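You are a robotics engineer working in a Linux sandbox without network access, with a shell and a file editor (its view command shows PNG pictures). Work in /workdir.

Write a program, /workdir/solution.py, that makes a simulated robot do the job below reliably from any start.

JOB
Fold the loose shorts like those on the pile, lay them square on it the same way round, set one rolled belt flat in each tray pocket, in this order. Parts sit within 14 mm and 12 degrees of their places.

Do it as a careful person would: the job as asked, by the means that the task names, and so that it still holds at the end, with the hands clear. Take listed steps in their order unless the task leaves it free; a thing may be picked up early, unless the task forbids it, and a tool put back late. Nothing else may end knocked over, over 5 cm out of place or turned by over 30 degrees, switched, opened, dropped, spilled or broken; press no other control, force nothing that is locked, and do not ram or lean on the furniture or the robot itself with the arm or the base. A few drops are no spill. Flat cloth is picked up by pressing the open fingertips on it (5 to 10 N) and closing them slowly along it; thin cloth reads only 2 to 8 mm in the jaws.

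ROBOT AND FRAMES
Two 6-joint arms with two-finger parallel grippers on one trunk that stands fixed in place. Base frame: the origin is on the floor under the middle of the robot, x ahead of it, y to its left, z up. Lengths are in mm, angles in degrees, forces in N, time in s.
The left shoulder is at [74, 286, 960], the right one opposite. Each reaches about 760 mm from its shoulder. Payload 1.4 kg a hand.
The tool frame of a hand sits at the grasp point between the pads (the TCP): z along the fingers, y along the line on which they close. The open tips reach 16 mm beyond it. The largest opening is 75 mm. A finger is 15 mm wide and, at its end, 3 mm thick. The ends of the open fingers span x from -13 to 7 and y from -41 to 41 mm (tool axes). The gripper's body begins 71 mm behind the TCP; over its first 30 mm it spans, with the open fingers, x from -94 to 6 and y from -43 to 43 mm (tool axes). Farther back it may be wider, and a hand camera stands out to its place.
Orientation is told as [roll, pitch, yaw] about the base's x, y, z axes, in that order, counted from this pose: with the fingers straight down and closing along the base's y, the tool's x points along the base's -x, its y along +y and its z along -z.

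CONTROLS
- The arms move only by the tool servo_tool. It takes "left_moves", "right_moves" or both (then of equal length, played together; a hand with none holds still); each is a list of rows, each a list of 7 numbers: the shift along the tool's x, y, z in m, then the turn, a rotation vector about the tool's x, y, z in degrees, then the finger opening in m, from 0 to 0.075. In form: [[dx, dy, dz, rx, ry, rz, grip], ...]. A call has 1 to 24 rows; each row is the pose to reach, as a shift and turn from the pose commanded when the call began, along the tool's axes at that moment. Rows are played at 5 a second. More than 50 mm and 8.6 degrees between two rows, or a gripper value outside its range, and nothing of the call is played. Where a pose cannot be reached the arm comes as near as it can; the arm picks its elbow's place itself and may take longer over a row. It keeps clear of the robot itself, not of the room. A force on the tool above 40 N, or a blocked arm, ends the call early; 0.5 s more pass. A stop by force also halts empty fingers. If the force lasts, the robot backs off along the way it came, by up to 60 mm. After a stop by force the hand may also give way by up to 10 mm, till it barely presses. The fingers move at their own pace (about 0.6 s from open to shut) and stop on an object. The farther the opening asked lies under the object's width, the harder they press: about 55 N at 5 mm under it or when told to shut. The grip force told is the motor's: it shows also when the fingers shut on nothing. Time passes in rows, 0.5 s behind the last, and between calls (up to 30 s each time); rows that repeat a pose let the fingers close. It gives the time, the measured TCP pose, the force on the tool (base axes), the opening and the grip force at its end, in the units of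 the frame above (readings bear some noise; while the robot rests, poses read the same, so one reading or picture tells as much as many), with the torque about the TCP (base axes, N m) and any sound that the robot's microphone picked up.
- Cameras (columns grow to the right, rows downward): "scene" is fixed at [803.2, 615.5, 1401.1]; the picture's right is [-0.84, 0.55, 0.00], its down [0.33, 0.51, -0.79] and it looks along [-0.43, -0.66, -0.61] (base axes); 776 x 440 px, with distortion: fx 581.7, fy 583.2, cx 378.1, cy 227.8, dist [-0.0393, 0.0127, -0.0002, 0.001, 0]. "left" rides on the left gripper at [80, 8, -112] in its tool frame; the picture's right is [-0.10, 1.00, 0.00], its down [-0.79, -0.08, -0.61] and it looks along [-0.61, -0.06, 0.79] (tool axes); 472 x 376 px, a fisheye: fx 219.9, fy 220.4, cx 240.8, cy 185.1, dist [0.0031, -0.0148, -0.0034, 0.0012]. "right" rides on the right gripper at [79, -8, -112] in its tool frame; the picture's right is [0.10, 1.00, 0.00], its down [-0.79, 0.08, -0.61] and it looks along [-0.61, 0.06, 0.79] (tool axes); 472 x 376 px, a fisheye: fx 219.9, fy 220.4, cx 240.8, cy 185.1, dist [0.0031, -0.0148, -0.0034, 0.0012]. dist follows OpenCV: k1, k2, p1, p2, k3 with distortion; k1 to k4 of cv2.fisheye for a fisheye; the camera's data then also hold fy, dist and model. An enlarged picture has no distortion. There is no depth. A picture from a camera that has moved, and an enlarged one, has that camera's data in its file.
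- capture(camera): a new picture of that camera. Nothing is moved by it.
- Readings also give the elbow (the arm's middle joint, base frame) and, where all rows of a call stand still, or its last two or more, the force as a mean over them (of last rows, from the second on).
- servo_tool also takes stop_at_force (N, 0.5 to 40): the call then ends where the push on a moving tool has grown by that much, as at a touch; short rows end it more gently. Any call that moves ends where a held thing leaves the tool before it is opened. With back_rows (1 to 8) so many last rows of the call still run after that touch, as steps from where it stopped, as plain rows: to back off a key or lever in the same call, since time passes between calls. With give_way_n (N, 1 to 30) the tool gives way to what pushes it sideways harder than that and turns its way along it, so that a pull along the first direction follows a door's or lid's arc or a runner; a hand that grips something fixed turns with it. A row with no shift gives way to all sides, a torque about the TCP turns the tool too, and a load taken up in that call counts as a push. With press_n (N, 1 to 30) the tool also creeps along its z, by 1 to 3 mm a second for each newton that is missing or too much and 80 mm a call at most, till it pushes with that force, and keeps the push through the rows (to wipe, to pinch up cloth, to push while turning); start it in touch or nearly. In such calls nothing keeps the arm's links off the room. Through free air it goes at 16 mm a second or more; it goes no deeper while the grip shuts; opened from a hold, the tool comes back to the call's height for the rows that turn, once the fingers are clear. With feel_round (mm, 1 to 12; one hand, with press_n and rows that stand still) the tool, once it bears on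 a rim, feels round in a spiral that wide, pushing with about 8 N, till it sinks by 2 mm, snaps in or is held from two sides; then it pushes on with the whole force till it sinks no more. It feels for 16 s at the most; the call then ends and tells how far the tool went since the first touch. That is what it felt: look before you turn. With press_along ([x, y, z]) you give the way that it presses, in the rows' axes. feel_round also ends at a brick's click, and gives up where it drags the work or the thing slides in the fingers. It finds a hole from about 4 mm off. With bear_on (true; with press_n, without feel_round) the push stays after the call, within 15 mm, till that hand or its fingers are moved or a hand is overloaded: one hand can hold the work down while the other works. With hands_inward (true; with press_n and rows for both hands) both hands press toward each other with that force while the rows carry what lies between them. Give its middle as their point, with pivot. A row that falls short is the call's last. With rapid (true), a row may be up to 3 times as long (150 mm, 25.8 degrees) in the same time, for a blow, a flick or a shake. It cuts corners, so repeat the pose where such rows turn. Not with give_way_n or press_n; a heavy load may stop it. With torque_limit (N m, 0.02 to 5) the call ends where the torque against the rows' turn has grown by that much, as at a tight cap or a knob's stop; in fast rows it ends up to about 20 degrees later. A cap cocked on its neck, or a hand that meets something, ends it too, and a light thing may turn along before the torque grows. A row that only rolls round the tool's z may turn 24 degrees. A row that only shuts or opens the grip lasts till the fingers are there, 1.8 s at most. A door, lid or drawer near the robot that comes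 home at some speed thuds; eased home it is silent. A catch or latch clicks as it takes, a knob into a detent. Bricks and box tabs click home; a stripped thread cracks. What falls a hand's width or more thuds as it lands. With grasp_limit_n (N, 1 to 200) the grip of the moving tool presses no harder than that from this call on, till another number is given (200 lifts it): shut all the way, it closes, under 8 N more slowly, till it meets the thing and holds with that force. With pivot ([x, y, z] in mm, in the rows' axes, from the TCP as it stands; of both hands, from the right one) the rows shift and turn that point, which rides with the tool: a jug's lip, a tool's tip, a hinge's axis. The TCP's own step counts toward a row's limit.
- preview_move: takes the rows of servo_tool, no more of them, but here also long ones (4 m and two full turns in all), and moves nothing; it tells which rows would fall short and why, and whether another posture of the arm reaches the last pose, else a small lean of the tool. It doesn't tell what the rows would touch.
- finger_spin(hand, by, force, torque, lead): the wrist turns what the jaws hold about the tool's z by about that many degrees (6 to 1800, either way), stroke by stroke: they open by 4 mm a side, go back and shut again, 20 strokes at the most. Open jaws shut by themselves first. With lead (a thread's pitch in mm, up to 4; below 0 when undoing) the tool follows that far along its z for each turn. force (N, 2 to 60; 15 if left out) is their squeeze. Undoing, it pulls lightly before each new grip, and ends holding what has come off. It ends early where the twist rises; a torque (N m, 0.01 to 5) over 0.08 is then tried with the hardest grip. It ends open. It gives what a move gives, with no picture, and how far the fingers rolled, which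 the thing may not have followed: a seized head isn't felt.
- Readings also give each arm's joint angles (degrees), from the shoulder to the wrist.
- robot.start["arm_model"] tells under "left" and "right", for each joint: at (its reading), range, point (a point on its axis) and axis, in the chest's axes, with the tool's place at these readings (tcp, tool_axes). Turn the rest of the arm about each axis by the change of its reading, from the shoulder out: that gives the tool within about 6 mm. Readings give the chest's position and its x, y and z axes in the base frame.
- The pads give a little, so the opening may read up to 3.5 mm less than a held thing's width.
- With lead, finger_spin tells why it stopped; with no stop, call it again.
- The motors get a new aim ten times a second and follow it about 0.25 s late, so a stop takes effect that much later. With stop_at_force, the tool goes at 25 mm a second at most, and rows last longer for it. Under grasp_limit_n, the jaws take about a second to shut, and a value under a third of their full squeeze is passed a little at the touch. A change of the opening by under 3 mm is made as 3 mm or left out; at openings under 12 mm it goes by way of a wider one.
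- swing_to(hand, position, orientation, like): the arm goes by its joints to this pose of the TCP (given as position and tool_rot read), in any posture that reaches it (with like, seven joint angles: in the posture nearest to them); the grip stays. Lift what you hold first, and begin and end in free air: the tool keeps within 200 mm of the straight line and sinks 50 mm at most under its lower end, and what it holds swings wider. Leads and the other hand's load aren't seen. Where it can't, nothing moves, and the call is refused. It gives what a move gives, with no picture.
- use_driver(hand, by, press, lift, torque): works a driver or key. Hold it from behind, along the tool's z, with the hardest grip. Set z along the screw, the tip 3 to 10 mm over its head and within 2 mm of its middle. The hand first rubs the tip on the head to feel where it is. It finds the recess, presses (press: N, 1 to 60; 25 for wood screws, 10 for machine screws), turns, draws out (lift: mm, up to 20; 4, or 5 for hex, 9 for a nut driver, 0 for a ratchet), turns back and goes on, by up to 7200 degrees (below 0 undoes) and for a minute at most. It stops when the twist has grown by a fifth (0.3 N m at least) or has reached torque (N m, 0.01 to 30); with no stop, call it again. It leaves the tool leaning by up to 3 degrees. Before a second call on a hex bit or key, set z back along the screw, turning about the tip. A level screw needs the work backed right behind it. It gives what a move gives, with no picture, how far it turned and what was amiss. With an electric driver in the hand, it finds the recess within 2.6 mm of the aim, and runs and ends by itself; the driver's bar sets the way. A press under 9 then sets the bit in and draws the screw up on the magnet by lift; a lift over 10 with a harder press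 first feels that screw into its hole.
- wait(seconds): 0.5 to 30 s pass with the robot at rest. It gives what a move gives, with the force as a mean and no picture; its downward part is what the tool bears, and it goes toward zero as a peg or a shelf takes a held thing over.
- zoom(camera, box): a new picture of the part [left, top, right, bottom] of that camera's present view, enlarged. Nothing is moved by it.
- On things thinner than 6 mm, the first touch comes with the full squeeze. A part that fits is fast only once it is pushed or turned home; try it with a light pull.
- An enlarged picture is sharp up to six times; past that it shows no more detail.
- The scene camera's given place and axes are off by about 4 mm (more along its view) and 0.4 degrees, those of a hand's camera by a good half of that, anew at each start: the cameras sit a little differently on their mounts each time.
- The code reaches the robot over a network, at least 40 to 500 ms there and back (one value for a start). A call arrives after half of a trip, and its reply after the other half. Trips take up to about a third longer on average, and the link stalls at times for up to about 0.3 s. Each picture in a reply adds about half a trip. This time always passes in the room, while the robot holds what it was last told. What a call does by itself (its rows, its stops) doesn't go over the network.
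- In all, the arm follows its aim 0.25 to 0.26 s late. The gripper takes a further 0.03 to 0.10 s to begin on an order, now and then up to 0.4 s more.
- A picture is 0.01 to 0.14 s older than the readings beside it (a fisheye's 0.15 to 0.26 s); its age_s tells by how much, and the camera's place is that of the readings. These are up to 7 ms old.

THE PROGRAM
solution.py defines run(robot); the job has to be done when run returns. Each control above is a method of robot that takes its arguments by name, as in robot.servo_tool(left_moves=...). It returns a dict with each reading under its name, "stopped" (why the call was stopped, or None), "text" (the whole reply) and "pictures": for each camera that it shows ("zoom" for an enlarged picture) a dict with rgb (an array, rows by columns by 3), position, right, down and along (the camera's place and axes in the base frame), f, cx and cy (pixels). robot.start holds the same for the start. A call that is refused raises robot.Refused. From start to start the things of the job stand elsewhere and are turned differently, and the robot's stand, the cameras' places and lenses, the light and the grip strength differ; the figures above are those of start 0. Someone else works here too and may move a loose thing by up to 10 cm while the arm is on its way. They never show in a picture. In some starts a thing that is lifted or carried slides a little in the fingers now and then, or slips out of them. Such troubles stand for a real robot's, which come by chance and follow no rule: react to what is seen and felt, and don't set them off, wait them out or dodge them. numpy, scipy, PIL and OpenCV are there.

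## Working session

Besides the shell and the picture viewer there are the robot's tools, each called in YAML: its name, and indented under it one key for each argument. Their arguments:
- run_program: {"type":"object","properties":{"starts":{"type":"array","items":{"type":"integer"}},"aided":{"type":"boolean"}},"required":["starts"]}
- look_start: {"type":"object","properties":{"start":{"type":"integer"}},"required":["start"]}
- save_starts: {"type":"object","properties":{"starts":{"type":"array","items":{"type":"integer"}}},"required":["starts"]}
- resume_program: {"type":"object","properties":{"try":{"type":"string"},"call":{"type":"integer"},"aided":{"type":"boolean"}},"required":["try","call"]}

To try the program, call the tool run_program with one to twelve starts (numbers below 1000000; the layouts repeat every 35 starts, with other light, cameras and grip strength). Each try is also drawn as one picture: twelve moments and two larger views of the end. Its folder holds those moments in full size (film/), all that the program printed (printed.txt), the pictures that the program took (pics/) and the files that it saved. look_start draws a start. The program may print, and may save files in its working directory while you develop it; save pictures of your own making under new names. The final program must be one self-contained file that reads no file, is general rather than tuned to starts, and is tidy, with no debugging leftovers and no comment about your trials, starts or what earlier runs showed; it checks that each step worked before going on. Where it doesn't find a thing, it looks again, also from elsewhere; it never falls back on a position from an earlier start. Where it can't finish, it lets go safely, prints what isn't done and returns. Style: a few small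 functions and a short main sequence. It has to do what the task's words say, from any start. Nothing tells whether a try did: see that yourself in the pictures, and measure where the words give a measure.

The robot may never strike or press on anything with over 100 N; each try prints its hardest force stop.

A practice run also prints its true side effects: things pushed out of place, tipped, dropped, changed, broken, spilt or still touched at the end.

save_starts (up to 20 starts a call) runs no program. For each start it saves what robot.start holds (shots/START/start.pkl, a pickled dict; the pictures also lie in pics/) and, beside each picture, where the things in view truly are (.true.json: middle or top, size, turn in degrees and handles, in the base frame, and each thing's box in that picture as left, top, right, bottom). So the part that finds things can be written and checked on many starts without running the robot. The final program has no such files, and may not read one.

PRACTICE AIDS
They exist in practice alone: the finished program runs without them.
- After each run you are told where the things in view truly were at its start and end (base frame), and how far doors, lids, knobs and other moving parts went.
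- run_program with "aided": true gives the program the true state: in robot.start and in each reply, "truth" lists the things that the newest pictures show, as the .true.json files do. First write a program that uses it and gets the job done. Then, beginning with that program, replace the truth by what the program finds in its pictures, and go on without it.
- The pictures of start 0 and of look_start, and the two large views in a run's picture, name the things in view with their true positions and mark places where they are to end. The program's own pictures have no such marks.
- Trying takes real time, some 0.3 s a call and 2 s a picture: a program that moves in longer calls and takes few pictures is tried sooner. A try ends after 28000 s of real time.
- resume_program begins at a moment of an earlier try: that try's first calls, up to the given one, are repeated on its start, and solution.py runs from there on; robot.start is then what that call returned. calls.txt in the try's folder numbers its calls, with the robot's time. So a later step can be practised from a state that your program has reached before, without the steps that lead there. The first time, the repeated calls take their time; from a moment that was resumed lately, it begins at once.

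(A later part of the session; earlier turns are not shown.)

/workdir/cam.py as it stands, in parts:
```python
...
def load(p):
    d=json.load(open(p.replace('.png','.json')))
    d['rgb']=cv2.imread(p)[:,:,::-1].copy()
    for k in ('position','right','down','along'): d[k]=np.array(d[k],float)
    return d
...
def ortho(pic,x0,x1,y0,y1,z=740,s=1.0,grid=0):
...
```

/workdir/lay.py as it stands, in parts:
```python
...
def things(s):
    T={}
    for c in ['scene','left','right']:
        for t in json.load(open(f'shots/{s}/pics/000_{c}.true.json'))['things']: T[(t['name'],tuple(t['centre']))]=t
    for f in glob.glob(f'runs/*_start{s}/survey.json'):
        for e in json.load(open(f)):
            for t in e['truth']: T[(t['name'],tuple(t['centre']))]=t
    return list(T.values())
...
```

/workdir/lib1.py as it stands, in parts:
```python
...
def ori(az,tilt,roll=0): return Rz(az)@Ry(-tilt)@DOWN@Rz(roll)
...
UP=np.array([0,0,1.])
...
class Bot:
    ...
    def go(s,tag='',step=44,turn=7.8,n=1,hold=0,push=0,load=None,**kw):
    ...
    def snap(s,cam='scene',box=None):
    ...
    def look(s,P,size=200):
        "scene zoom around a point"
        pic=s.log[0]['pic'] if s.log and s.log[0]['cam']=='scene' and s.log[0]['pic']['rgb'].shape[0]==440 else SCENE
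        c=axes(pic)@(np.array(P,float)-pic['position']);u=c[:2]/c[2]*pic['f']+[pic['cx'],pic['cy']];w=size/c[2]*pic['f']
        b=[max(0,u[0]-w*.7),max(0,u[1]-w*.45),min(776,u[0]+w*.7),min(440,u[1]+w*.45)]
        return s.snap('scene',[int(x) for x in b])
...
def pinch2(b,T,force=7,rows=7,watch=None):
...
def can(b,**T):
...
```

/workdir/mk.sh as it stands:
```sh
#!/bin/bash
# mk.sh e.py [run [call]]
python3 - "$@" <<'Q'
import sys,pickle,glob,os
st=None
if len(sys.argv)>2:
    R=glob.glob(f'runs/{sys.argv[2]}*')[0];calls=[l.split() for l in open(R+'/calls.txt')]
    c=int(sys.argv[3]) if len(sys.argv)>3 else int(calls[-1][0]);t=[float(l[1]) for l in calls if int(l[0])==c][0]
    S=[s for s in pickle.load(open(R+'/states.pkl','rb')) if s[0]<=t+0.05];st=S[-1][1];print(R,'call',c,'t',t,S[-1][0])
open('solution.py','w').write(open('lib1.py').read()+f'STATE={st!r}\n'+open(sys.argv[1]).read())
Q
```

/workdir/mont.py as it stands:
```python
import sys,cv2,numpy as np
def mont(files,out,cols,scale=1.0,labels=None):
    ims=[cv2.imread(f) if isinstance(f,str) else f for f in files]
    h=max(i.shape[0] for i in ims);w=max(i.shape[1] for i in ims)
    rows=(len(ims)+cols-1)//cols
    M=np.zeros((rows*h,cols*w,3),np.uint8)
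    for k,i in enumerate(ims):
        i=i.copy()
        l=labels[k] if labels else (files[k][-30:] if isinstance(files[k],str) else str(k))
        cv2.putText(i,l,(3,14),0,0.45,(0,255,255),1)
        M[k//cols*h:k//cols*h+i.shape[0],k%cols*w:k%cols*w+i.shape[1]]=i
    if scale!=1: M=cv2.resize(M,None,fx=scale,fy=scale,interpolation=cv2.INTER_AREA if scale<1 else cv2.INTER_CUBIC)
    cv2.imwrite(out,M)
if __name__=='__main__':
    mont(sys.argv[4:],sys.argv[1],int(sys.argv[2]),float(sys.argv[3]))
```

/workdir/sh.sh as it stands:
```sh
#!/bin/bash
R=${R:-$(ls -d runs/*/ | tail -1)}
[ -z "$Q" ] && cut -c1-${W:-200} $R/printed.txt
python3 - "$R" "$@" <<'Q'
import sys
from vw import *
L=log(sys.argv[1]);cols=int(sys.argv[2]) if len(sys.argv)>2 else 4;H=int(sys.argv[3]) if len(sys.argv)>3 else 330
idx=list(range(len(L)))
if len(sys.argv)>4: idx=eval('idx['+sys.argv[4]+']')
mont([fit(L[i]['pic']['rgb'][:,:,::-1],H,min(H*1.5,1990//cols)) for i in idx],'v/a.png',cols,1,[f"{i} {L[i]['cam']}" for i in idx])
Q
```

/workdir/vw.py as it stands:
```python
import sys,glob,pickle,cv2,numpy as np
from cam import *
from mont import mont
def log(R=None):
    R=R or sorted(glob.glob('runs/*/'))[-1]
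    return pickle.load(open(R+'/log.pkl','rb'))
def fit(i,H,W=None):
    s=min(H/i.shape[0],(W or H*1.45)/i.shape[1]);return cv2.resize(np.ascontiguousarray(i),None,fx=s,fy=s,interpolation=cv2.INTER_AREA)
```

View /workdir/v/a.png

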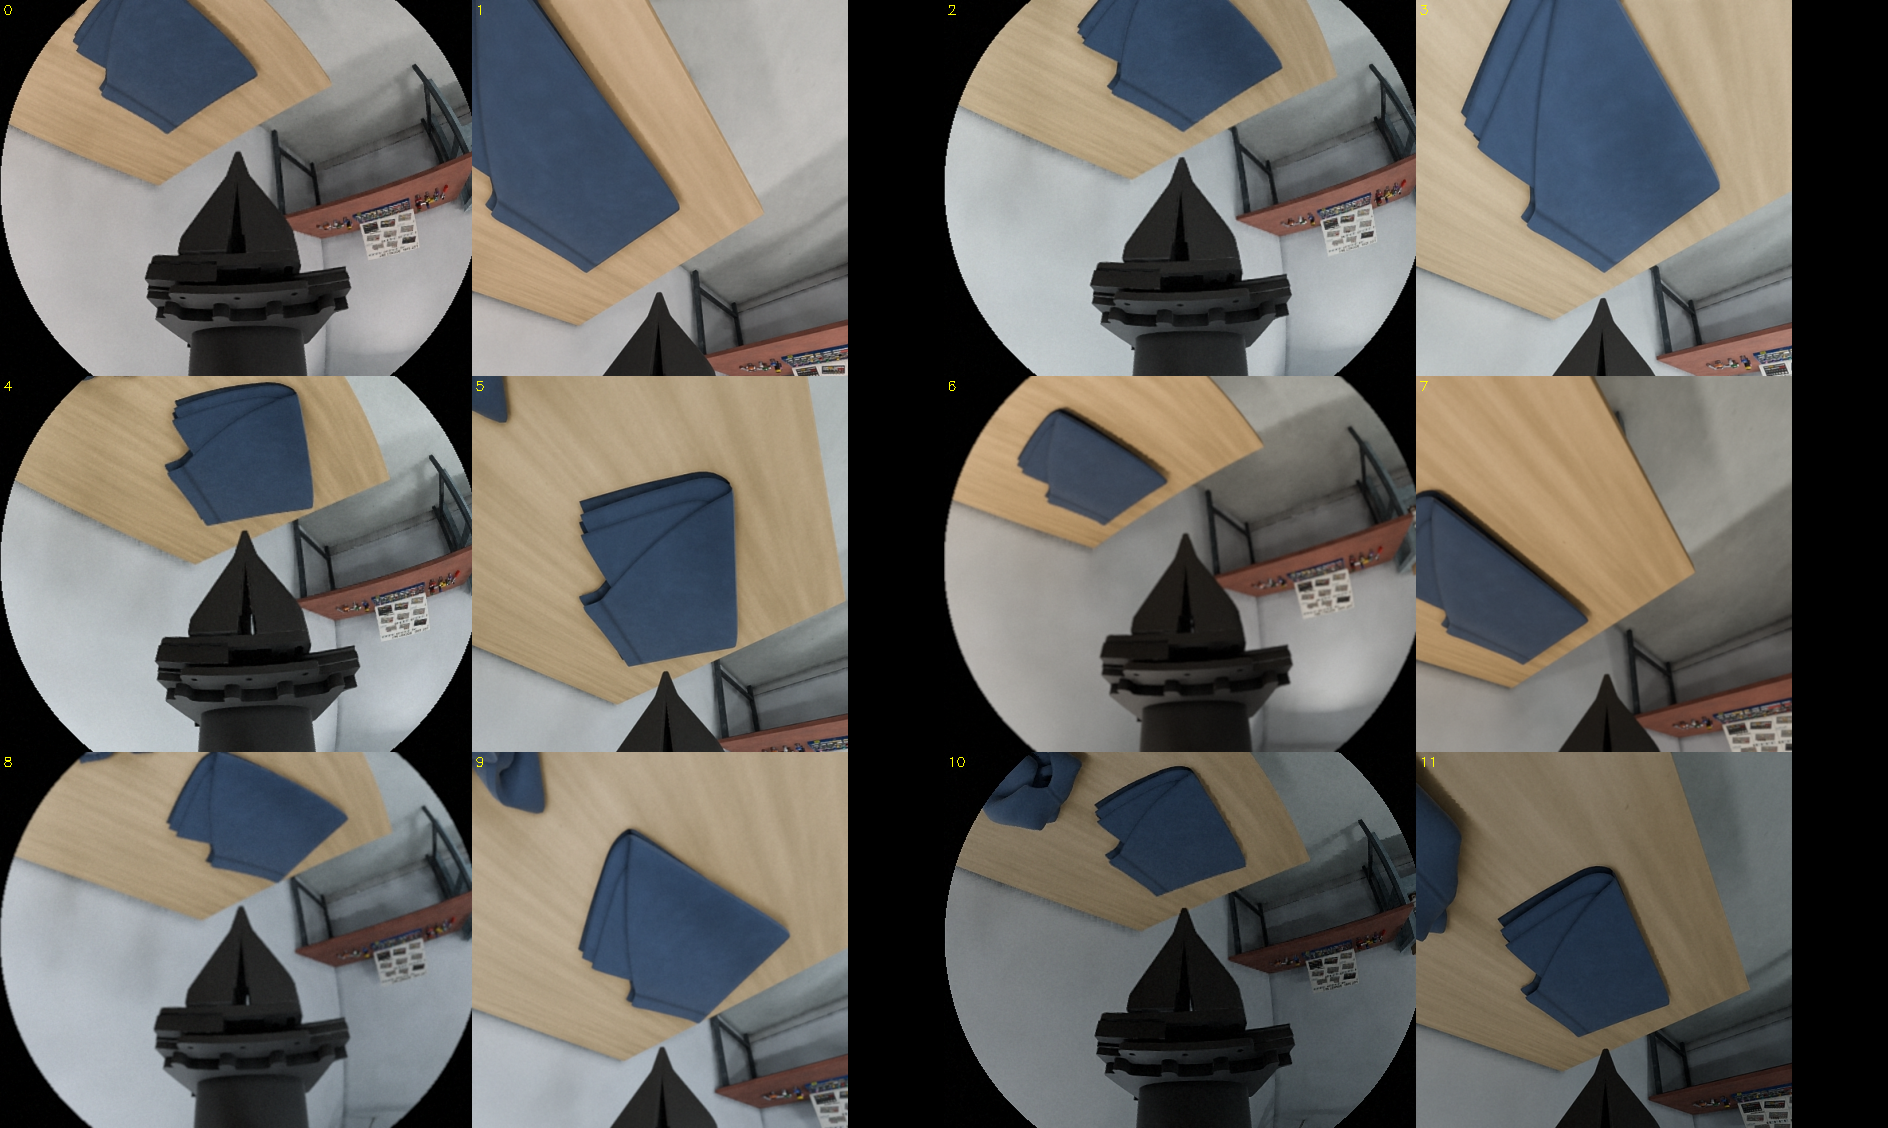

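```bash
cd /workdir; python3 - <<'Q'
import cv2,glob
from vw import *
ims=[]
L=log('runs/024_start5');ims+=[L[i]['pic']['rgb'][:,:,::-1] for i in (-3,-2,-1)]
L=log('runs/032_start5');print(len(L));ims+=[l['pic']['rgb'][:,:,::-1] for l in L[:3]]
def enh(i): return np.clip(i.astype(float)*1.6,0,255).astype(np.uint8)
mont([fit(enh(i),480,660) for i in ims],'v/a.png',3,1,[str(i) for i in range(len(ims))])
Q
cat lay.py | head -40
```

```text
2
import json,glob,pickle,numpy as np,cv2
def things(s):
    T={}
    for c in ['scene','left','right']:
        for t in json.load(open(f'shots/{s}/pics/000_{c}.true.json'))['things']: T[(t['name'],tuple(t['centre']))]=t
    for f in glob.glob(f'runs/*_start{s}/survey.json'):
        for e in json.load(open(f)):
            for t in e['truth']: T[(t['name'],tuple(t['centre']))]=t
    return list(T.values())
def rect(c,size,yaw):
    a=np.radians(yaw);R=np.array([[np.cos(a),-np.sin(a)],[np.sin(a),np.cos(a)]])
    return np.array(c[:2])+(np.array([[1,1],[1,-1],[-1,-1],[-1,1]])*np.array(size[:2])/2)@R.T
if __name__=='__main__':
    from mont import mont
    ims=[];k=0.21
    for s in range(35):
        T=things(s);im=np.full((int(1000*k),int(1850*k),3),60,np.uint8)
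        P=lambda p:np.round(np.stack([(1200-np.asarray(p)[...,1])*k,(1000-np.asarray(p)[...,0])*k],-1)).astype(np.int32)
        cl=sorted([t['centre'] for t in T if t['name']=='clip body'])
        if cl:
            x0=cl[0][0]-80;y1=cl[0][1]+1260
            cv2.fillPoly(im,[P([[x0,y1],[x0+700,y1],[x0+700,-900],[x0,-900]])],(150,190,220))
        for t in T:
            n=t['name']
            if 'own_corners' in t: cv2.fillPoly(im,[P(np.array(t['corners'])[:,:2])],(200,140,90));cv2.circle(im,tuple(map(int,P(t['own_corners'][3][:2]))),2,(0,0,255),-1)
            elif 'size' in t: cv2.fillPoly(im,[P(rect(t['centre'],t['size'],t['yaw']))],(120,60,20) if 'folded' in n else (0,110,255) if 'tray' in n else (20,60,40) if 'belt' in n else (200,0,200))
        for y in (300,-300):
            for r in (550,700): cv2.circle(im,tuple(map(int,P([60,y]))),int(r*k),(0,255,0) if y>0 else (0,0,255),1)
        ims.append(im)
    mont(ims,'v/a.png',5,1,[str(i) for i in range(35)])
```

View /workdir/v/a.png

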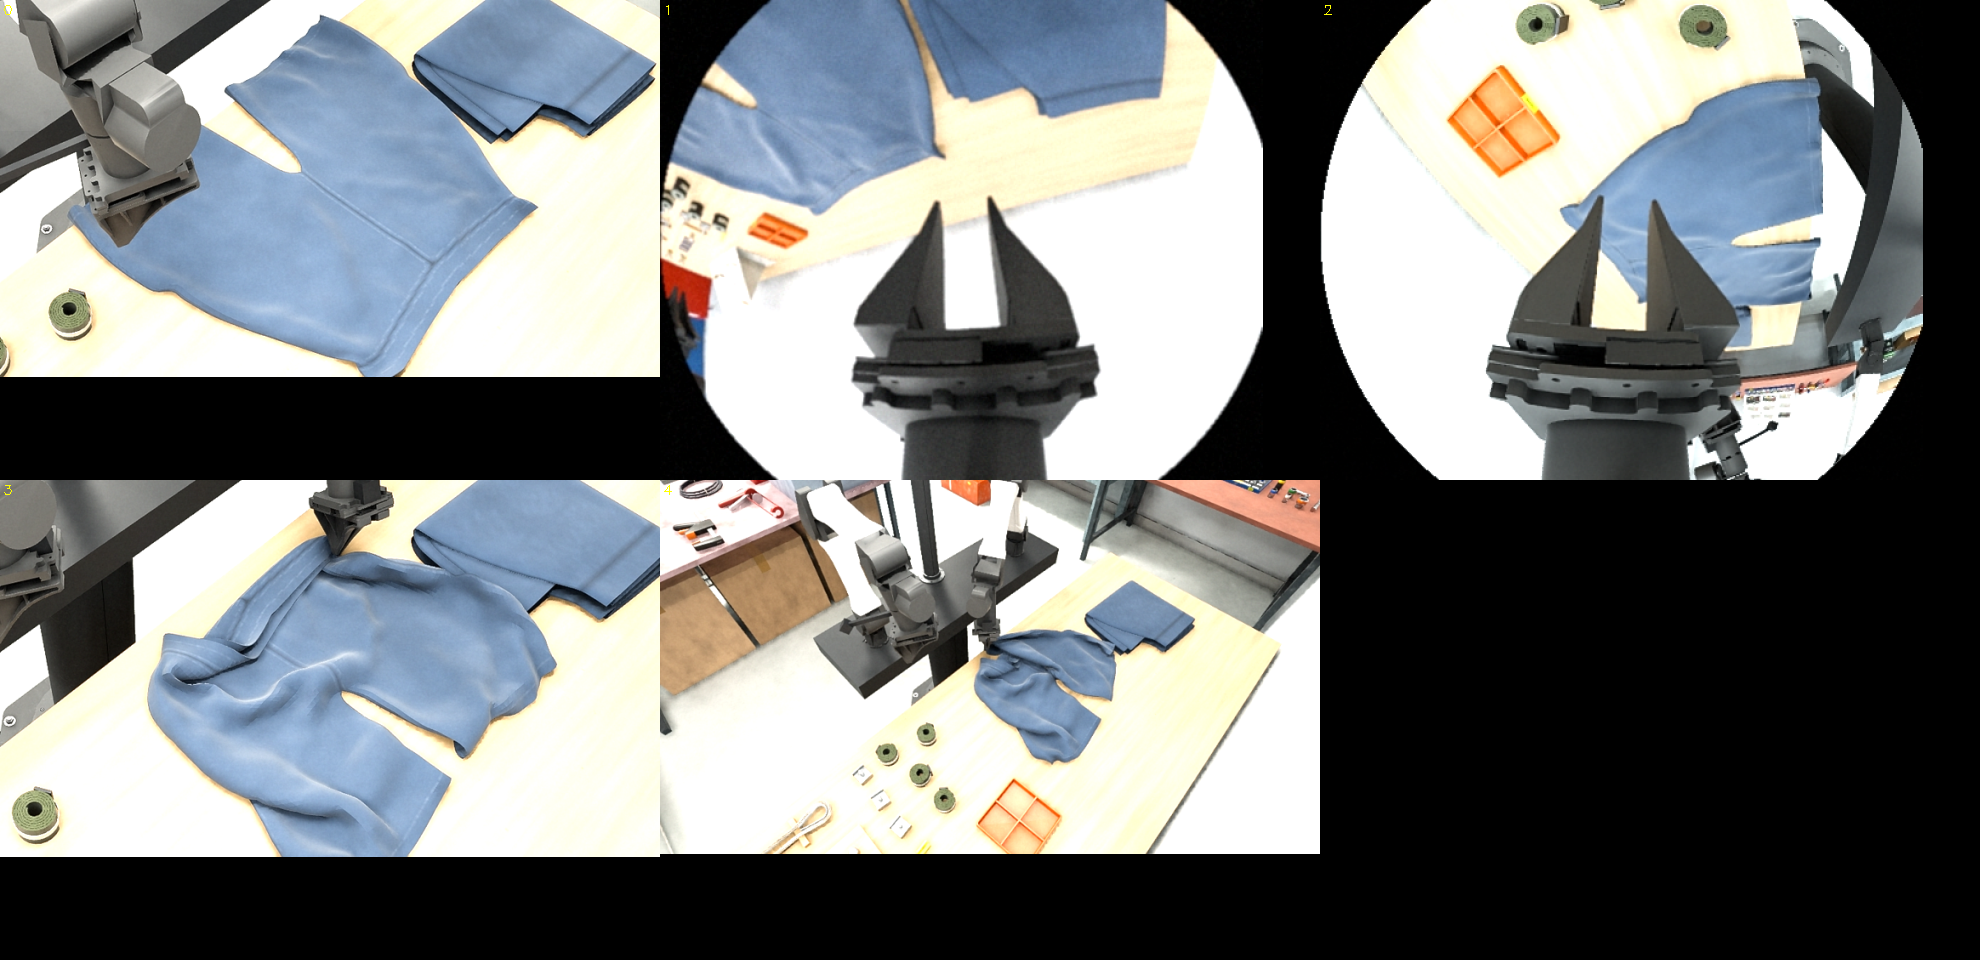

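```bash
cd /workdir; python3 lay.py; python3 - <<'Q'
from lay import *
for s in range(35):
    T=things(s);cl=sorted([t['centre'] for t in T if t['name']=='clip body'])
    g=lambda n:[tuple(int(v) for v in t['centre'][:2]) for t in T if n in t['name']]
    print(s,'x0',cl[0][0]-80 if cl else None,'clipy',cl[0][1] if cl else None,'heap',[tuple(int(v) for v in t['centre'][:2]) for t in T if 'own_corners' in t][:1],'tray',g('tray'),'pile',g('folded')[:1],'belts',g('belt'))
Q
```

```text
0 x0 290.0 clipy -410.0 heap [(502, 260)] tray [(664, -195)] pile [(502, 572)] belts [(431, -27), (360, -319), (483, -180), (498, -279)]
1 x0 240.0 clipy -460.0 heap [(444, 148)] tray [(676, -133)] pile [] belts [(535, -155), (409, -327), (328, -203), (423, -213)]
2 x0 140.0 clipy -360.0 heap [(331, 276)] tray [(600, 76)] pile [(391, 665)] belts [(284, -268), (427, -108), (430, 30), (310, 85)]
3 x0 240.0 clipy -360.0 heap [(500, 282)] tray [(614, -12)] pile [] belts [(330, -115), (430, -13), (313, -243), (508, -263)]
4 x0 190.0 clipy -210.0 heap [(482, 461)] tray [(530, 102)] pile [(494, 837)] belts [(285, 20), (454, -127), (346, 235), (377, 70)]
5 x0 240.0 clipy -560.0 heap [(489, 44)] tray [(680, -356)] pile [] belts [(352, -369), (323, -481), (530, -169), (359, -256)]
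6 x0 240.0 clipy -210.0 heap [(404, 463)] tray [(599, 197)] pile [(487, 877)] belts [(391, 131), (455, -28), (309, -52), (603, 49)]
7 x0 240.0 clipy -460.0 heap [(488, 158)] tray [(680, -228)] pile [] belts [(377, -166), (342, -361), (575, -41), (510, -334)]
8 x0 240.0 clipy -360.0 heap [(517, 260)] tray [(596, -174)] pile [] belts [(428, -244), (323, -264), (327, -2), (432, 82)]
9 x0 190.0 clipy -310.0 heap [(383, 352)] tray [(534, -118)] pile [(446, 727)] belts [(322, 100), (395, -97), (319, -8), (334, -220)]
10 x0 190.0 clipy -410.0 heap [(437, 167)] tray [(614, -135)] pile [] belts [(306, 24), (260, -297), (292, -119), (464, -262)]
11 x0 240.0 clipy -360.0 heap [(479, 314)] tray [(674, 34)] pile [] belts [(409, -151), (336, -44), (543, -214), (355, -257)]
12 x0 290.0 clipy -410.0 heap [(535, 284)] tray [(747, -97)] pile [] belts [(395, -151), (405, -302), (400, 39), (551, -195)]
13 x0 290.0 clipy -410.0 heap [(450, 246)] tray [(579, -93)] pile [(626, 642)] belts [(419, -195), (395, -308), (378, 27), (521, -307)]
14 x0 190.0 clipy -160.0 heap [(492, 488)] tray [(658, 125)] pile [(414, 927)] belts [(300, 254), (263, -30), (369, 88), (509, -71)]
15 x0 190.0 clipy -310.0 heap [(442, 362)] tray [(711, 2)] pile [] belts [(361, 126), (326, -63), (469, 34), (516, -161)]
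16 x0 190.0 clipy -310.0 heap [(350, 335)] tray [(613, -162)] pile [] belts [(411, 159), (405, -221), (422, -103), (358, 3)]
17 x0 240.0 clipy -360.0 heap [(416, 258)] tray [(724, -49)] pile [] belts [(321, 72), (312, -195), (543, -31), (416, -244)]
18 x0 140.0 clipy -260.0 heap [(365, 428)] tray [(554, -72)] pile [(412, 791)] belts [(393, -68), (310, -4), (228, -153), (465, 175)]
19 x0 190.0 clipy -410.0 heap [(412, 277)] tray [(605, -24)] pile [] belts [(336, -3), (253, -312), (403, -312), (306, -187)]
20 x0 240.0 clipy -360.0 heap [(395, 304)] tray [(659, -167)] pile [] belts [(368, -118), (354, 42), (479, -50), (502, -238)]
21 x0 290.0 clipy -410.0 heap [(585, 247)] tray [(646, -152)] pile [] belts [(499, 32), (377, -104), (593, -330), (389, -337)]
22 x0 190.0 clipy -310.0 heap [(482, 320)] tray [(642, -19)] pile [] belts [(483, 75), (491, -180), (252, 149), (316, -206)]
23 x0 290.0 clipy -410.0 heap [(461, 229)] tray [(632, -178)] pile [] belts [(388, 63), (355, -198), (414, -71), (459, -311)]
24 x0 240.0 clipy -360.0 heap [(399, 269)] tray [(601, 13)] pile [] belts [(312, 94), (395, -290), (464, -196), (337, -72)]
25 x0 240.0 clipy -360.0 heap [(535, 323)] tray [(678, -60)] pile [] belts [(428, 27), (312, -273), (330, -106), (495, -82)]
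26 x0 190.0 clipy -410.0 heap [(386, 301)] tray [(506, -256)] pile [] belts [(602, -121), (361, -302), (277, 46), (420, -67)]
27 x0 190.0 clipy -210.0 heap [(439, 445)] tray [(638, -7)] pile [(488, 839)] belts [(449, 199), (281, -120), (395, 19), (283, -32)]
28 x0 190.0 clipy -310.0 heap [(367, 330)] tray [(556, 72)] pile [] belts [(382, 168), (331, -210), (300, 7), (399, 31)]
29 x0 240.0 clipy -360.0 heap [(398, 303)] tray [(592, -219)] pile [] belts [(396, 69), (380, -262), (316, -114), (512, -6)]
30 x0 290.0 clipy -160.0 heap [(477, 528)] tray [(703, 32)] pile [(507, 856)] belts [(357, -5), (500, -77), (539, 293), (503, 212)]
31 x0 240.0 clipy -210.0 heap [(517, 449)] tray [(565, 185)] pile [(490, 774)] belts [(392, 267), (324, -1), (356, 89), (379, -128)]
32 x0 240.0 clipy -360.0 heap [(541, 312)] tray [(609, 56)] pile [] belts [(388, -31), (322, -139), (574, -252), (500, -153)]
33 x0 240.0 clipy -360.0 heap [(452, 312)] tray [(625, -221)] pile [] belts [(410, -126), (336, -287), (473, 33), (450, -200)]
34 x0 190.0 clipy -210.0 heap [(348, 417)] tray [(597, -38)] pile [(449, 880)] belts [(507, 123), (272, -118), (387, -27), (356, 198)]
```

View /workdir/v/a.png

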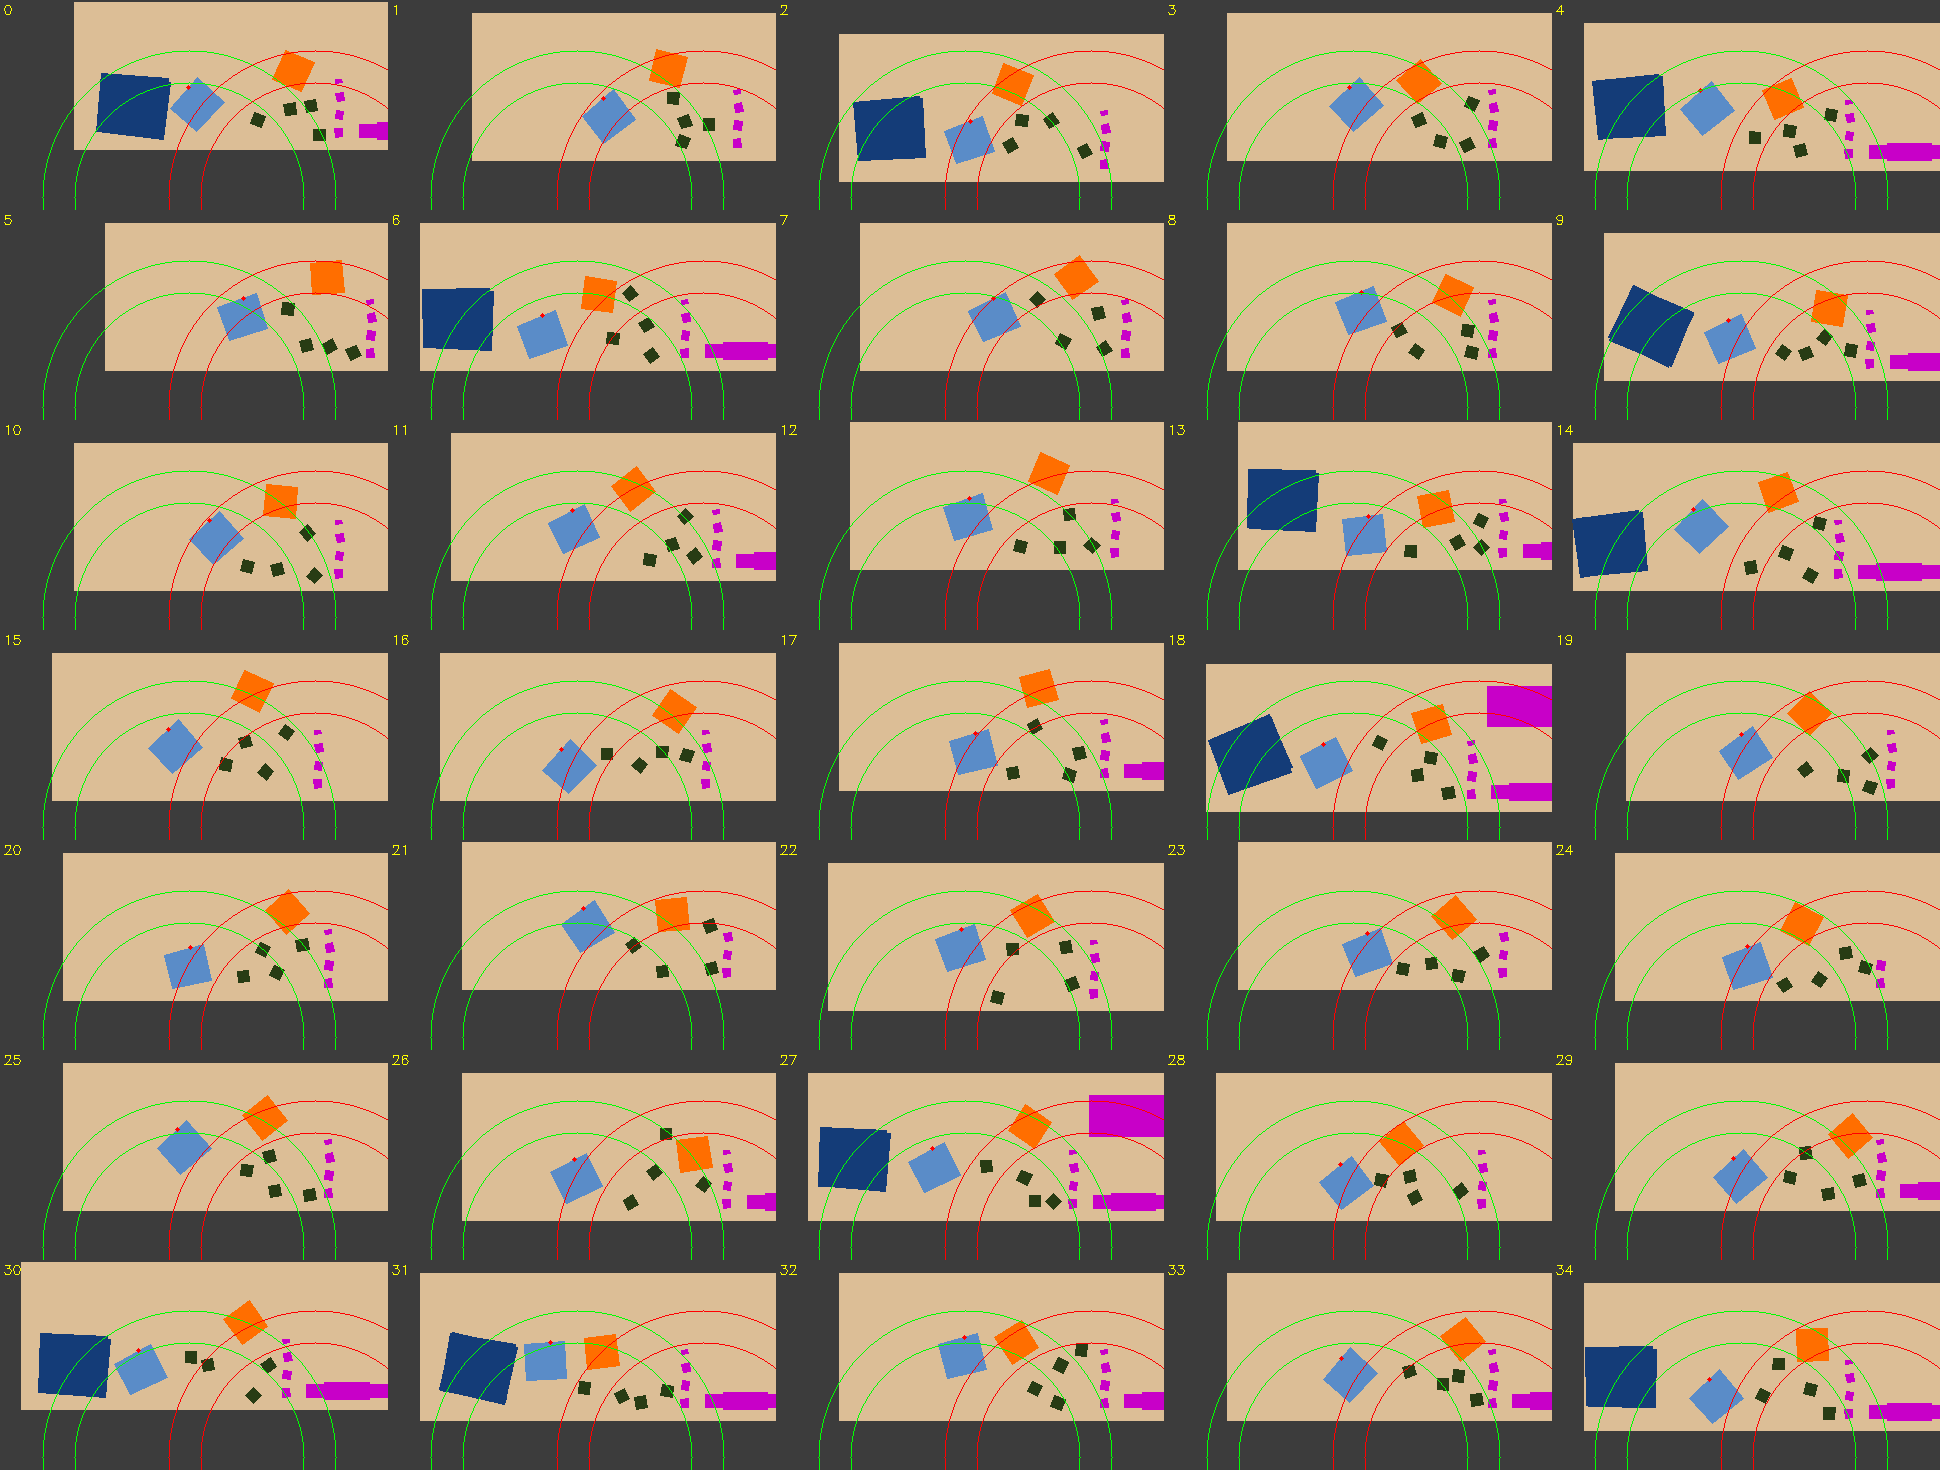

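```bash
cd /workdir; cat > e19.py <<'Q'
def run(robot):
    b=Bot(robot)
    yc=60;X=600
    b.load['left']=1.8;b.load['right']=1.8
    def both(x,z,t): return ([x,yc+178,z],ori(-15,t)),([x,yc-178,z],ori(15,t,-75))
    P=[both(300,1260,75),both(200,1235,70),both(400,990,35),both(X-30,790,30),both(X,762,30)]
    b.go(left=[([420,130,1380],ori(-35,95)),P[0][0],P[1][0]],right=[([380,-90,1200],ori(30,70,-45)),P[0][1],P[1][1]],step=30,tag='S2')
    b.go(left=[p[0] for p in P[2:]],right=[p[1] for p in P[2:]],step=35,load=0,hold=1,tag='laid')
    b.go(right=(None,None,25),n=1,hold=1)
    b.go(right=[([X+15,yc-178,850],None),([380,-380,1000],ori(10,15,-30))],tag='away')
    b.look([450,yc,740],600)
    B=b.T[2];A=b.T[3];M=(A+B)/2
    path=[]
    for a in np.radians([30,60,90,120,150,180]):
        p=M+(A-M)*np.cos(a)+UP*(150*np.sin(a)+16);path.append((p,ori(-15-15*a/np.pi,30+22*a/np.pi)))
    b.go(left=path[:3],step=25,load=0.7,tag='half');b.look([450,yc,740],600)
    b.go(left=path[3:],step=25,load=0,hold=1,tag='over');b.look([450,yc,740],600)
    b.go(left=(None,None,25),n=1,hold=1)
    b.go(left=[(path[-1][0]+UP*90,None),([450,150,1000],ori(-20,25))],tag='away')
    b.look([450,yc,740],600)
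Q
./mk.sh e19.py 024 30
```

```text
runs/024_start5 call 30 t 60.1 60.1
```

resume_program:
  try: "024_start5"
  call: 30
  aided: true

```text
start 5: the program ran to its end; ended at 88 s after 12 calls; force stops 0; side effects: none; picture: runs/033_start5/film.png
truly, at the start (base frame, mm): blue work shorts middle [489.0, 44.0, 773.0], its own corners (two of the hem, then the upper outer ends) [[443.0, 60.0, 741.0], [441.0, -54.0, 741.0], [548.0, -76.0, 747.0], [583.0, 44.0, 742.0]], the middle of its top edge [511.0, -30.0, 741.0], 18% lying open; orange tray middle [680.0, -356.0, 751.0], turned -85.0 degrees; rolled belt middle [352.0, -369.0, 758.0], turned -151.0 degrees; rolled belt middle [323.0, -481.0, 758.0], turned -66.0 degrees; rolled belt middle [530.0, -169.0, 758.0], turned -95.0 degrees; rolled belt middle [359.0, -256.0, 758.0], turned -165.0 degrees; clip body middle [320.0, -560.0, 759.0], turned -86.0 degrees; clip body middle [405.0, -564.0, 759.0], turned -97.0 degrees; clip body middle [490.0, -568.0, 759.0], turned -81.0 degrees; lot tag middle [565.0, -560.0, 759.0], turned -82.0 degrees
truly, at the end (base frame, mm): blue work shorts middle [416.0, -12.0, 741.0], its own corners (two of the hem, then the upper outer ends) [[400.0, 292.0, 754.0], [214.0, -211.0, 642.0], [600.0, -130.0, 745.0], [622.0, -121.0, 764.0]], the middle of its top edge [590.0, 51.0, 749.0], 59% lying open; orange tray middle [680.0, -356.0, 751.0], turned -85.0 degrees; rolled belt middle [352.0, -369.0, 758.0], turned -151.0 degrees; rolled belt middle [323.0, -481.0, 758.0], turned -66.0 degrees; rolled belt middle [519.0, -452.0, 758.0], turned -128.0 degrees; rolled belt middle [428.0, -453.0, 758.0], turned 165.0 degrees; clip body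 middle [405.0, -564.0, 759.0], turned -97.0 degrees; clip body middle [320.0, -560.0, 759.0], turned -86.0 degrees; clip body middle [490.0, -568.0, 759.0], turned -81.0 degrees; lot tag middle [565.0, -560.0, 759.0], turned -82.0 degrees; folded work shorts middle [532.0, 429.0, 764.0], turned -93.0 degrees; folded work shorts middle [523.0, 420.0, 748.0], turned -95.0 degrees
S2 t=64.4 l p=[ 199.5  231.6 1233. ] e=[-0.5 -6.4 -2. ] re=[-1.9  0.9 -1. ] F=[0.7, -1.4, -4.7] w=2.6 q=[ 79 -43  86  82 146  34]
S2 t=64.4 r p=[ 199.3 -111.3 1236.3] e=[-0.7  6.7  1.3] re=[ 2.7 -1.1  3.1] F=[3.2, 0.1, -4.7] w=1.8 q=[ 96 -16  83  81 159 -16]
laid t=69.5 l p=[591.2 230.7 759.7] e=[-8.8 -7.3 -2.3] re=[-1.1  1.2 -0.6] F=[-3.5, -0.2, -0.1] w=2.6 q=[ 6 53 78 16 84 -8]
laid t=69.5 r p=[ 589.9 -107.1  763.4] e=[-10.1  10.9   1.4] re=[0.6 1.4 0.5] F=[2.5, 3.2, -0.3] w=1.8 q=[ 25  58  73  20  95 -64]
away t=74.3 r p=[ 377.4 -376.   995.2] e=[-2.6  4.  -4.8] re=[ 0.1  0.7 -0.1] F=[-1.3, 1.3, -3.6] w=24.7 q=[ -9   7  92  68  86 -47]
   T [[202, 303, 649], [215, -213, 645], [600, -126, 755], [597, 227, 749]] neck [588.0, 56.0, 742.0] open 0.75 top 770.0
half t=78.1 l p=[599.   49.6 916.7] e=[ 0.5 -0.9 -1.3] re=[0.1 0.2 0.1] F=[5.2, -2.4, -0.2] w=2.6 q=[25 46 58 31 92  1]
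   T [[310, 336, 755], [215, -212, 643], [600, -127, 753], [608, 49, 905]] neck [591.0, 53.0, 741.0] open 0.67 top 921.0
over t=82.1 l p=[ 602.7 -124.   773.1] e=[2.7 2.  2.1] re=[0.2 0.1 0.8] F=[-10.6, 9.4, 2.4] w=2.6 q=[40 79 34 12 98  5]
   T [[400, 293, 754], [214, -211, 642], [600, -130, 746], [618, -125, 764]] neck [590.0, 50.0, 750.0] open 0.6 top 778.0
away t=87.5 l p=[454.7 151.2 999.7] e=[ 4.7  1.2 -0.3] re=[-0.1 -0.3  0.4] F=[5.1, -1.8, 2.3] w=24.7 q=[21 17 80 54 91  0]
   T [[400, 292, 754], [214, -211, 642], [600, -130, 745], [622, -121, 764]] neck [590.0, 51.0, 749.0] open 0.59 top 783.0
```

```bash
cd /workdir; Q=1 ./sh.sh 2 450
```

```text
(no output)
```

View /workdir/v/a.png

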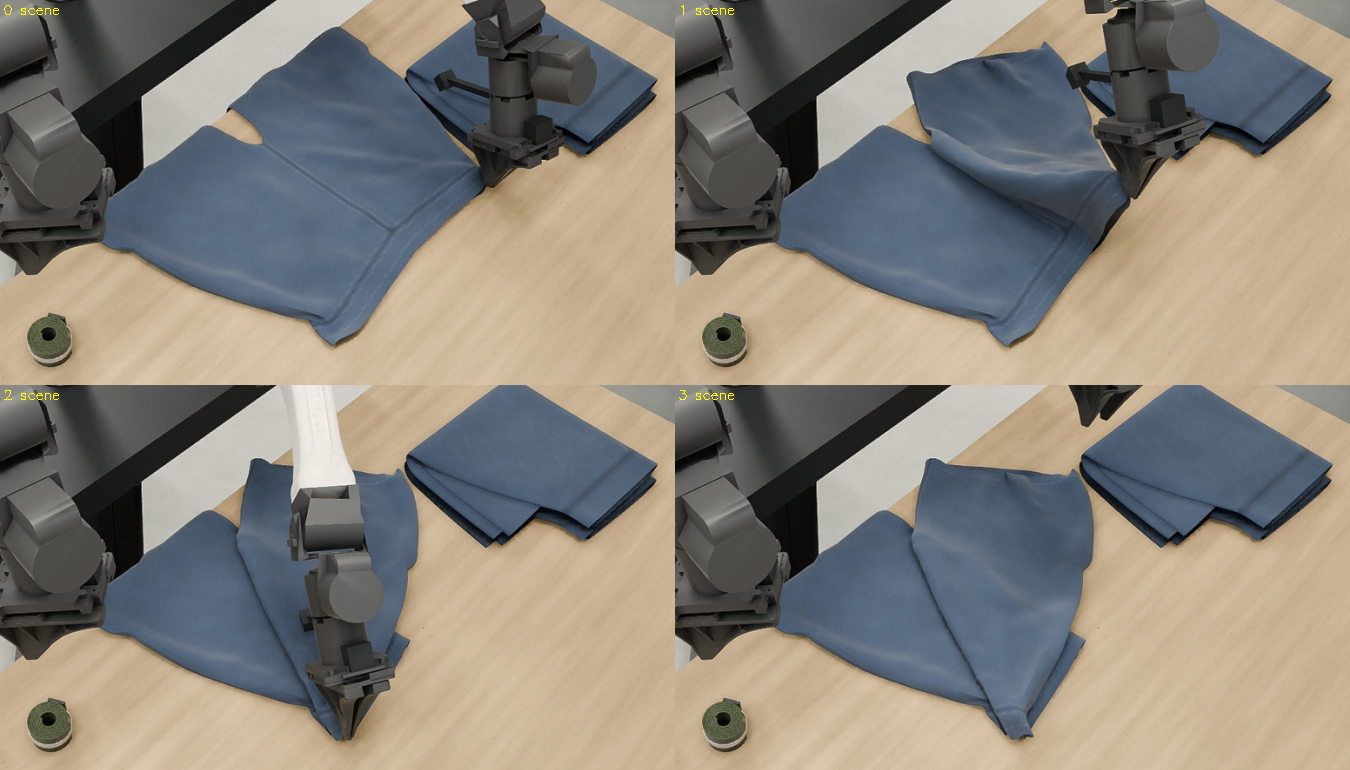

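```bash
cd /workdir; cat > or.py <<'Q'
import sys
from vw import *
R=sorted(glob.glob('runs/*/'))[-1] if len(sys.argv)<2 or sys.argv[1]=='-' else glob.glob(f'runs/{sys.argv[1]}*')[0]
L=log(R);idx=eval(sys.argv[2]) if len(sys.argv)>2 else [-1]
box=eval(sys.argv[3]) if len(sys.argv)>3 else (180,760,-330,420);z=float(sys.argv[4]) if len(sys.argv)>4 else 748
ims=[]
for i in idx:
    p=dict(L[i]['pic'])
    for k in ('position','right','down','along'): p[k]=np.array(p[k],float)
    im=ortho(p,*box,z=z,s=1.2,grid=100);im=np.clip(im*1.3,0,255).astype(np.uint8)
    for t in L[i]['truth'] or []:
        for c in t.get('own_corners',[])+([t['neck']] if 'neck' in t else []): cv2.circle(im,(int((box[3]-c[1])/1.2),int((box[1]-c[0])/1.2)),3,(0,0,255),-1)
    ims.append(im)
mont(ims,'v/a.png',min(3,len(ims)),1,[str(i) for i in idx])
Q
python3 or.py - [0,3]
```

```text
(no output)
```

View /workdir/v/a.png

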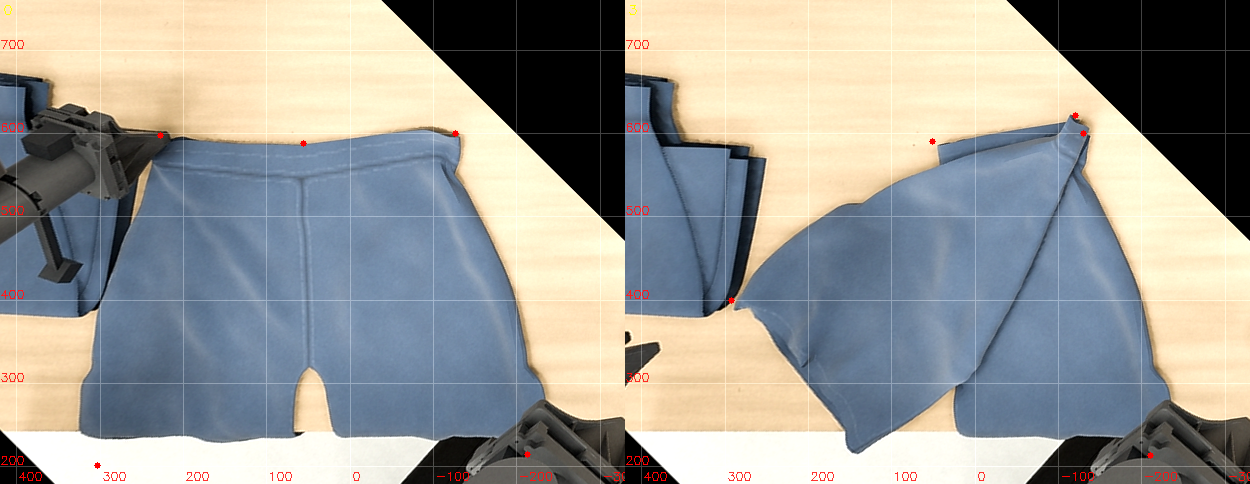

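```bash
cd /workdir; cat > e20.py <<'Q'
def run(robot):
    b=Bot(robot)
    M=[577,40,743];A=[592,-118,743]
    RM=ori(-25,30);RA=ori(20,30)
    pinch2(b,dict(left=(M,RM,50),right=(A,RA,55)),watch=lambda:(b.look([585,-40,745],200),))
    yc=-20
    def both(x,z,t,w=85): return ([x,yc+w,z],ori(-30,t)),([x,yc-w,z],ori(30,t))
    P=[both(560,860,40),both(420,1100,55),both(330,1240,70)]
    b.go(left=[p[0] for p in P[:1]],right=[p[1] for p in P[:1]],step=30,load=1,tag='up');b.look([450,yc,800],500)
    b.go(left=[p[0] for p in P[1:]],right=[p[1] for p in P[1:]],step=35,load=1.8,hold=4,tag='hang');b.look([330,yc,1000],500)
    b.snap('left');b.snap('right')
    for x in (260,220):
      for az in (30,45,60):
        print(x,az,can(b,left=([x,yc+85,1235],ori(-az,70)),right=([x,yc-85,1235],ori(az,70)))[:200])
Q
./mk.sh e20.py 033
```

```text
runs/033_start5 call 42 t 87.9 87.5
```

resume_program:
  try: "033_start5"
  call: 42
  aided: true

```text
start 5: the program ran to its end; ended at 121 s after 22 calls; force stops 0; side effects: work shorts is still touched; picture: runs/034_start5/film.png
truly, at the start (base frame, mm): blue work shorts middle [489.0, 44.0, 773.0], its own corners (two of the hem, then the upper outer ends) [[443.0, 60.0, 741.0], [441.0, -54.0, 741.0], [548.0, -76.0, 747.0], [583.0, 44.0, 742.0]], the middle of its top edge [511.0, -30.0, 741.0], 18% lying open; orange tray middle [680.0, -356.0, 751.0], turned -85.0 degrees; rolled belt middle [352.0, -369.0, 758.0], turned -151.0 degrees; rolled belt middle [323.0, -481.0, 758.0], turned -66.0 degrees; rolled belt middle [530.0, -169.0, 758.0], turned -95.0 degrees; rolled belt middle [359.0, -256.0, 758.0], turned -165.0 degrees; clip body middle [320.0, -560.0, 759.0], turned -86.0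 degrees; clip body middle [405.0, -564.0, 759.0], turned -97.0 degrees; clip body middle [490.0, -568.0, 759.0], turned -81.0 degrees; lot tag middle [565.0, -560.0, 759.0], turned -82.0 degrees
truly, at the end (base frame, mm): blue work shorts middle [321.0, -93.0, 953.0], its own corners (two of the hem, then the upper outer ends) [[340.0, -48.0, 801.0], [205.0, -160.0, 647.0], [445.0, -17.0, 958.0], [359.0, -89.0, 1264.0]], the middle of its top edge [382.0, -22.0, 1089.0], 14% lying open; orange tray middle [680.0, -356.0, 751.0], turned -85.0 degrees; rolled belt middle [352.0, -369.0, 758.0], turned -151.0 degrees; rolled belt middle [323.0, -481.0, 758.0], turned -66.0 degrees; rolled belt middle [519.0, -452.0, 758.0], turned -128.0 degrees; rolled belt middle [428.0, -453.0, 758.0], turned 165.0 degrees
press t=99.1 l p=[571.2  43.  756.2] e=[ 1.5 -0.4  1.8] re=[-0.5 -0.2  0.6] F=[3.5, -1.1, 6.9] w=50.4 q=[27 60 64 21 91  1]
press t=99.1 r p=[ 585.  -117.7  761.7] e=[0.5 3.1 7.4] re=[ 1.3 -0.2  0.2] F=[-0.8, -0.3, 9.7] w=54.9 q=[19 59 69 21 89  1]
   T [[400, 292, 754], [214, -211, 642], [601, -129, 747], [619, -116, 767]] neck [589.0, 53.0, 748.0] open 0.59 top 784.0
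pinch t=108.1 l p=[567.1  33.9 754.2] e=[-2.7 -9.5 -0.2] re=[-1.5  0.3 -0.6] F=[-1.5, -0.4, 7.0] w=0.0 q=[28 61 64 21 90  1]
pinch t=108.1 r p=[ 581.6 -106.9  761.6] e=[-2.9 13.8  7.3] re=[3.  0.4 1.1] F=[-0.8, 1.3, 9.8] w=6.8 q=[19 59 69 22 88  1]
   T [[403, 289, 754], [214, -211, 642], [595, -106, 750], [623, -103, 769]] neck [589.0, 54.0, 747.0] open 0.59 top 785.0
up t=112.0 l p=[563.3  61.1 862.5] e=[ 3.3 -3.9  2.5] re=[-0.5 -0.8  0.3] F=[5.1, -3.0, 0.5] w=0.0 q=[25 39 83 13 87 -4]
up t=112.0 r p=[558.  -99.2 861.9] e=[-2.   5.8  1.9] re=[ 0.9  0.3 -0.2] F=[5.0, 1.5, -0.1] w=3.6 q=[20 39 85 16 84 -4]
   T [[417, 281, 754], [213, -209, 640], [597, -127, 751], [597, -90, 871]] neck [591.0, 36.0, 765.0] open 0.58 top 886.0
hang t=116.8 l p=[ 331.7   66.  1250.6] e=[ 1.7  1.  10.6] re=[-2.2 -2.3  0.1] F=[0.4, 1.4, -1.3] w=0.0 q=[ 48 -18  85  38 107   5]
hang t=116.8 r p=[ 328.3 -104.8 1234.4] e=[-1.7  0.2 -5.6] re=[-0.5  1.2 -0.1] F=[0.1, -0.8, -3.2] w=3.6 q=[ 40 -18  84  47 101   5]
   T [[365, -38, 802], [205, -160, 647], [462, -34, 960], [359, -90, 1264]] neck [391.0, -27.0, 1089.0] open 0.15 top 1278.0
   T [[328, -48, 802], [205, -159, 647], [439, -12, 957], [359, -89, 1264]] neck [379.0, -21.0, 1089.0] open 0.14 top 1278.0
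   T [[354, -43, 802], [204, -160, 647], [455, -26, 959], [359, -90, 1264]] neck [386.0, -25.0, 1088.0] open 0.15 top 1278.0
260 30 every row is in reach
260 45 every row is in reach
260 60 every row is in reach
220 30 every row is in reach
220 45 every row is in reach
220 60 every row is in reach
```

```bash
cd /workdir; Q=1 ./sh.sh 3 400
```

```text
(no output)
```

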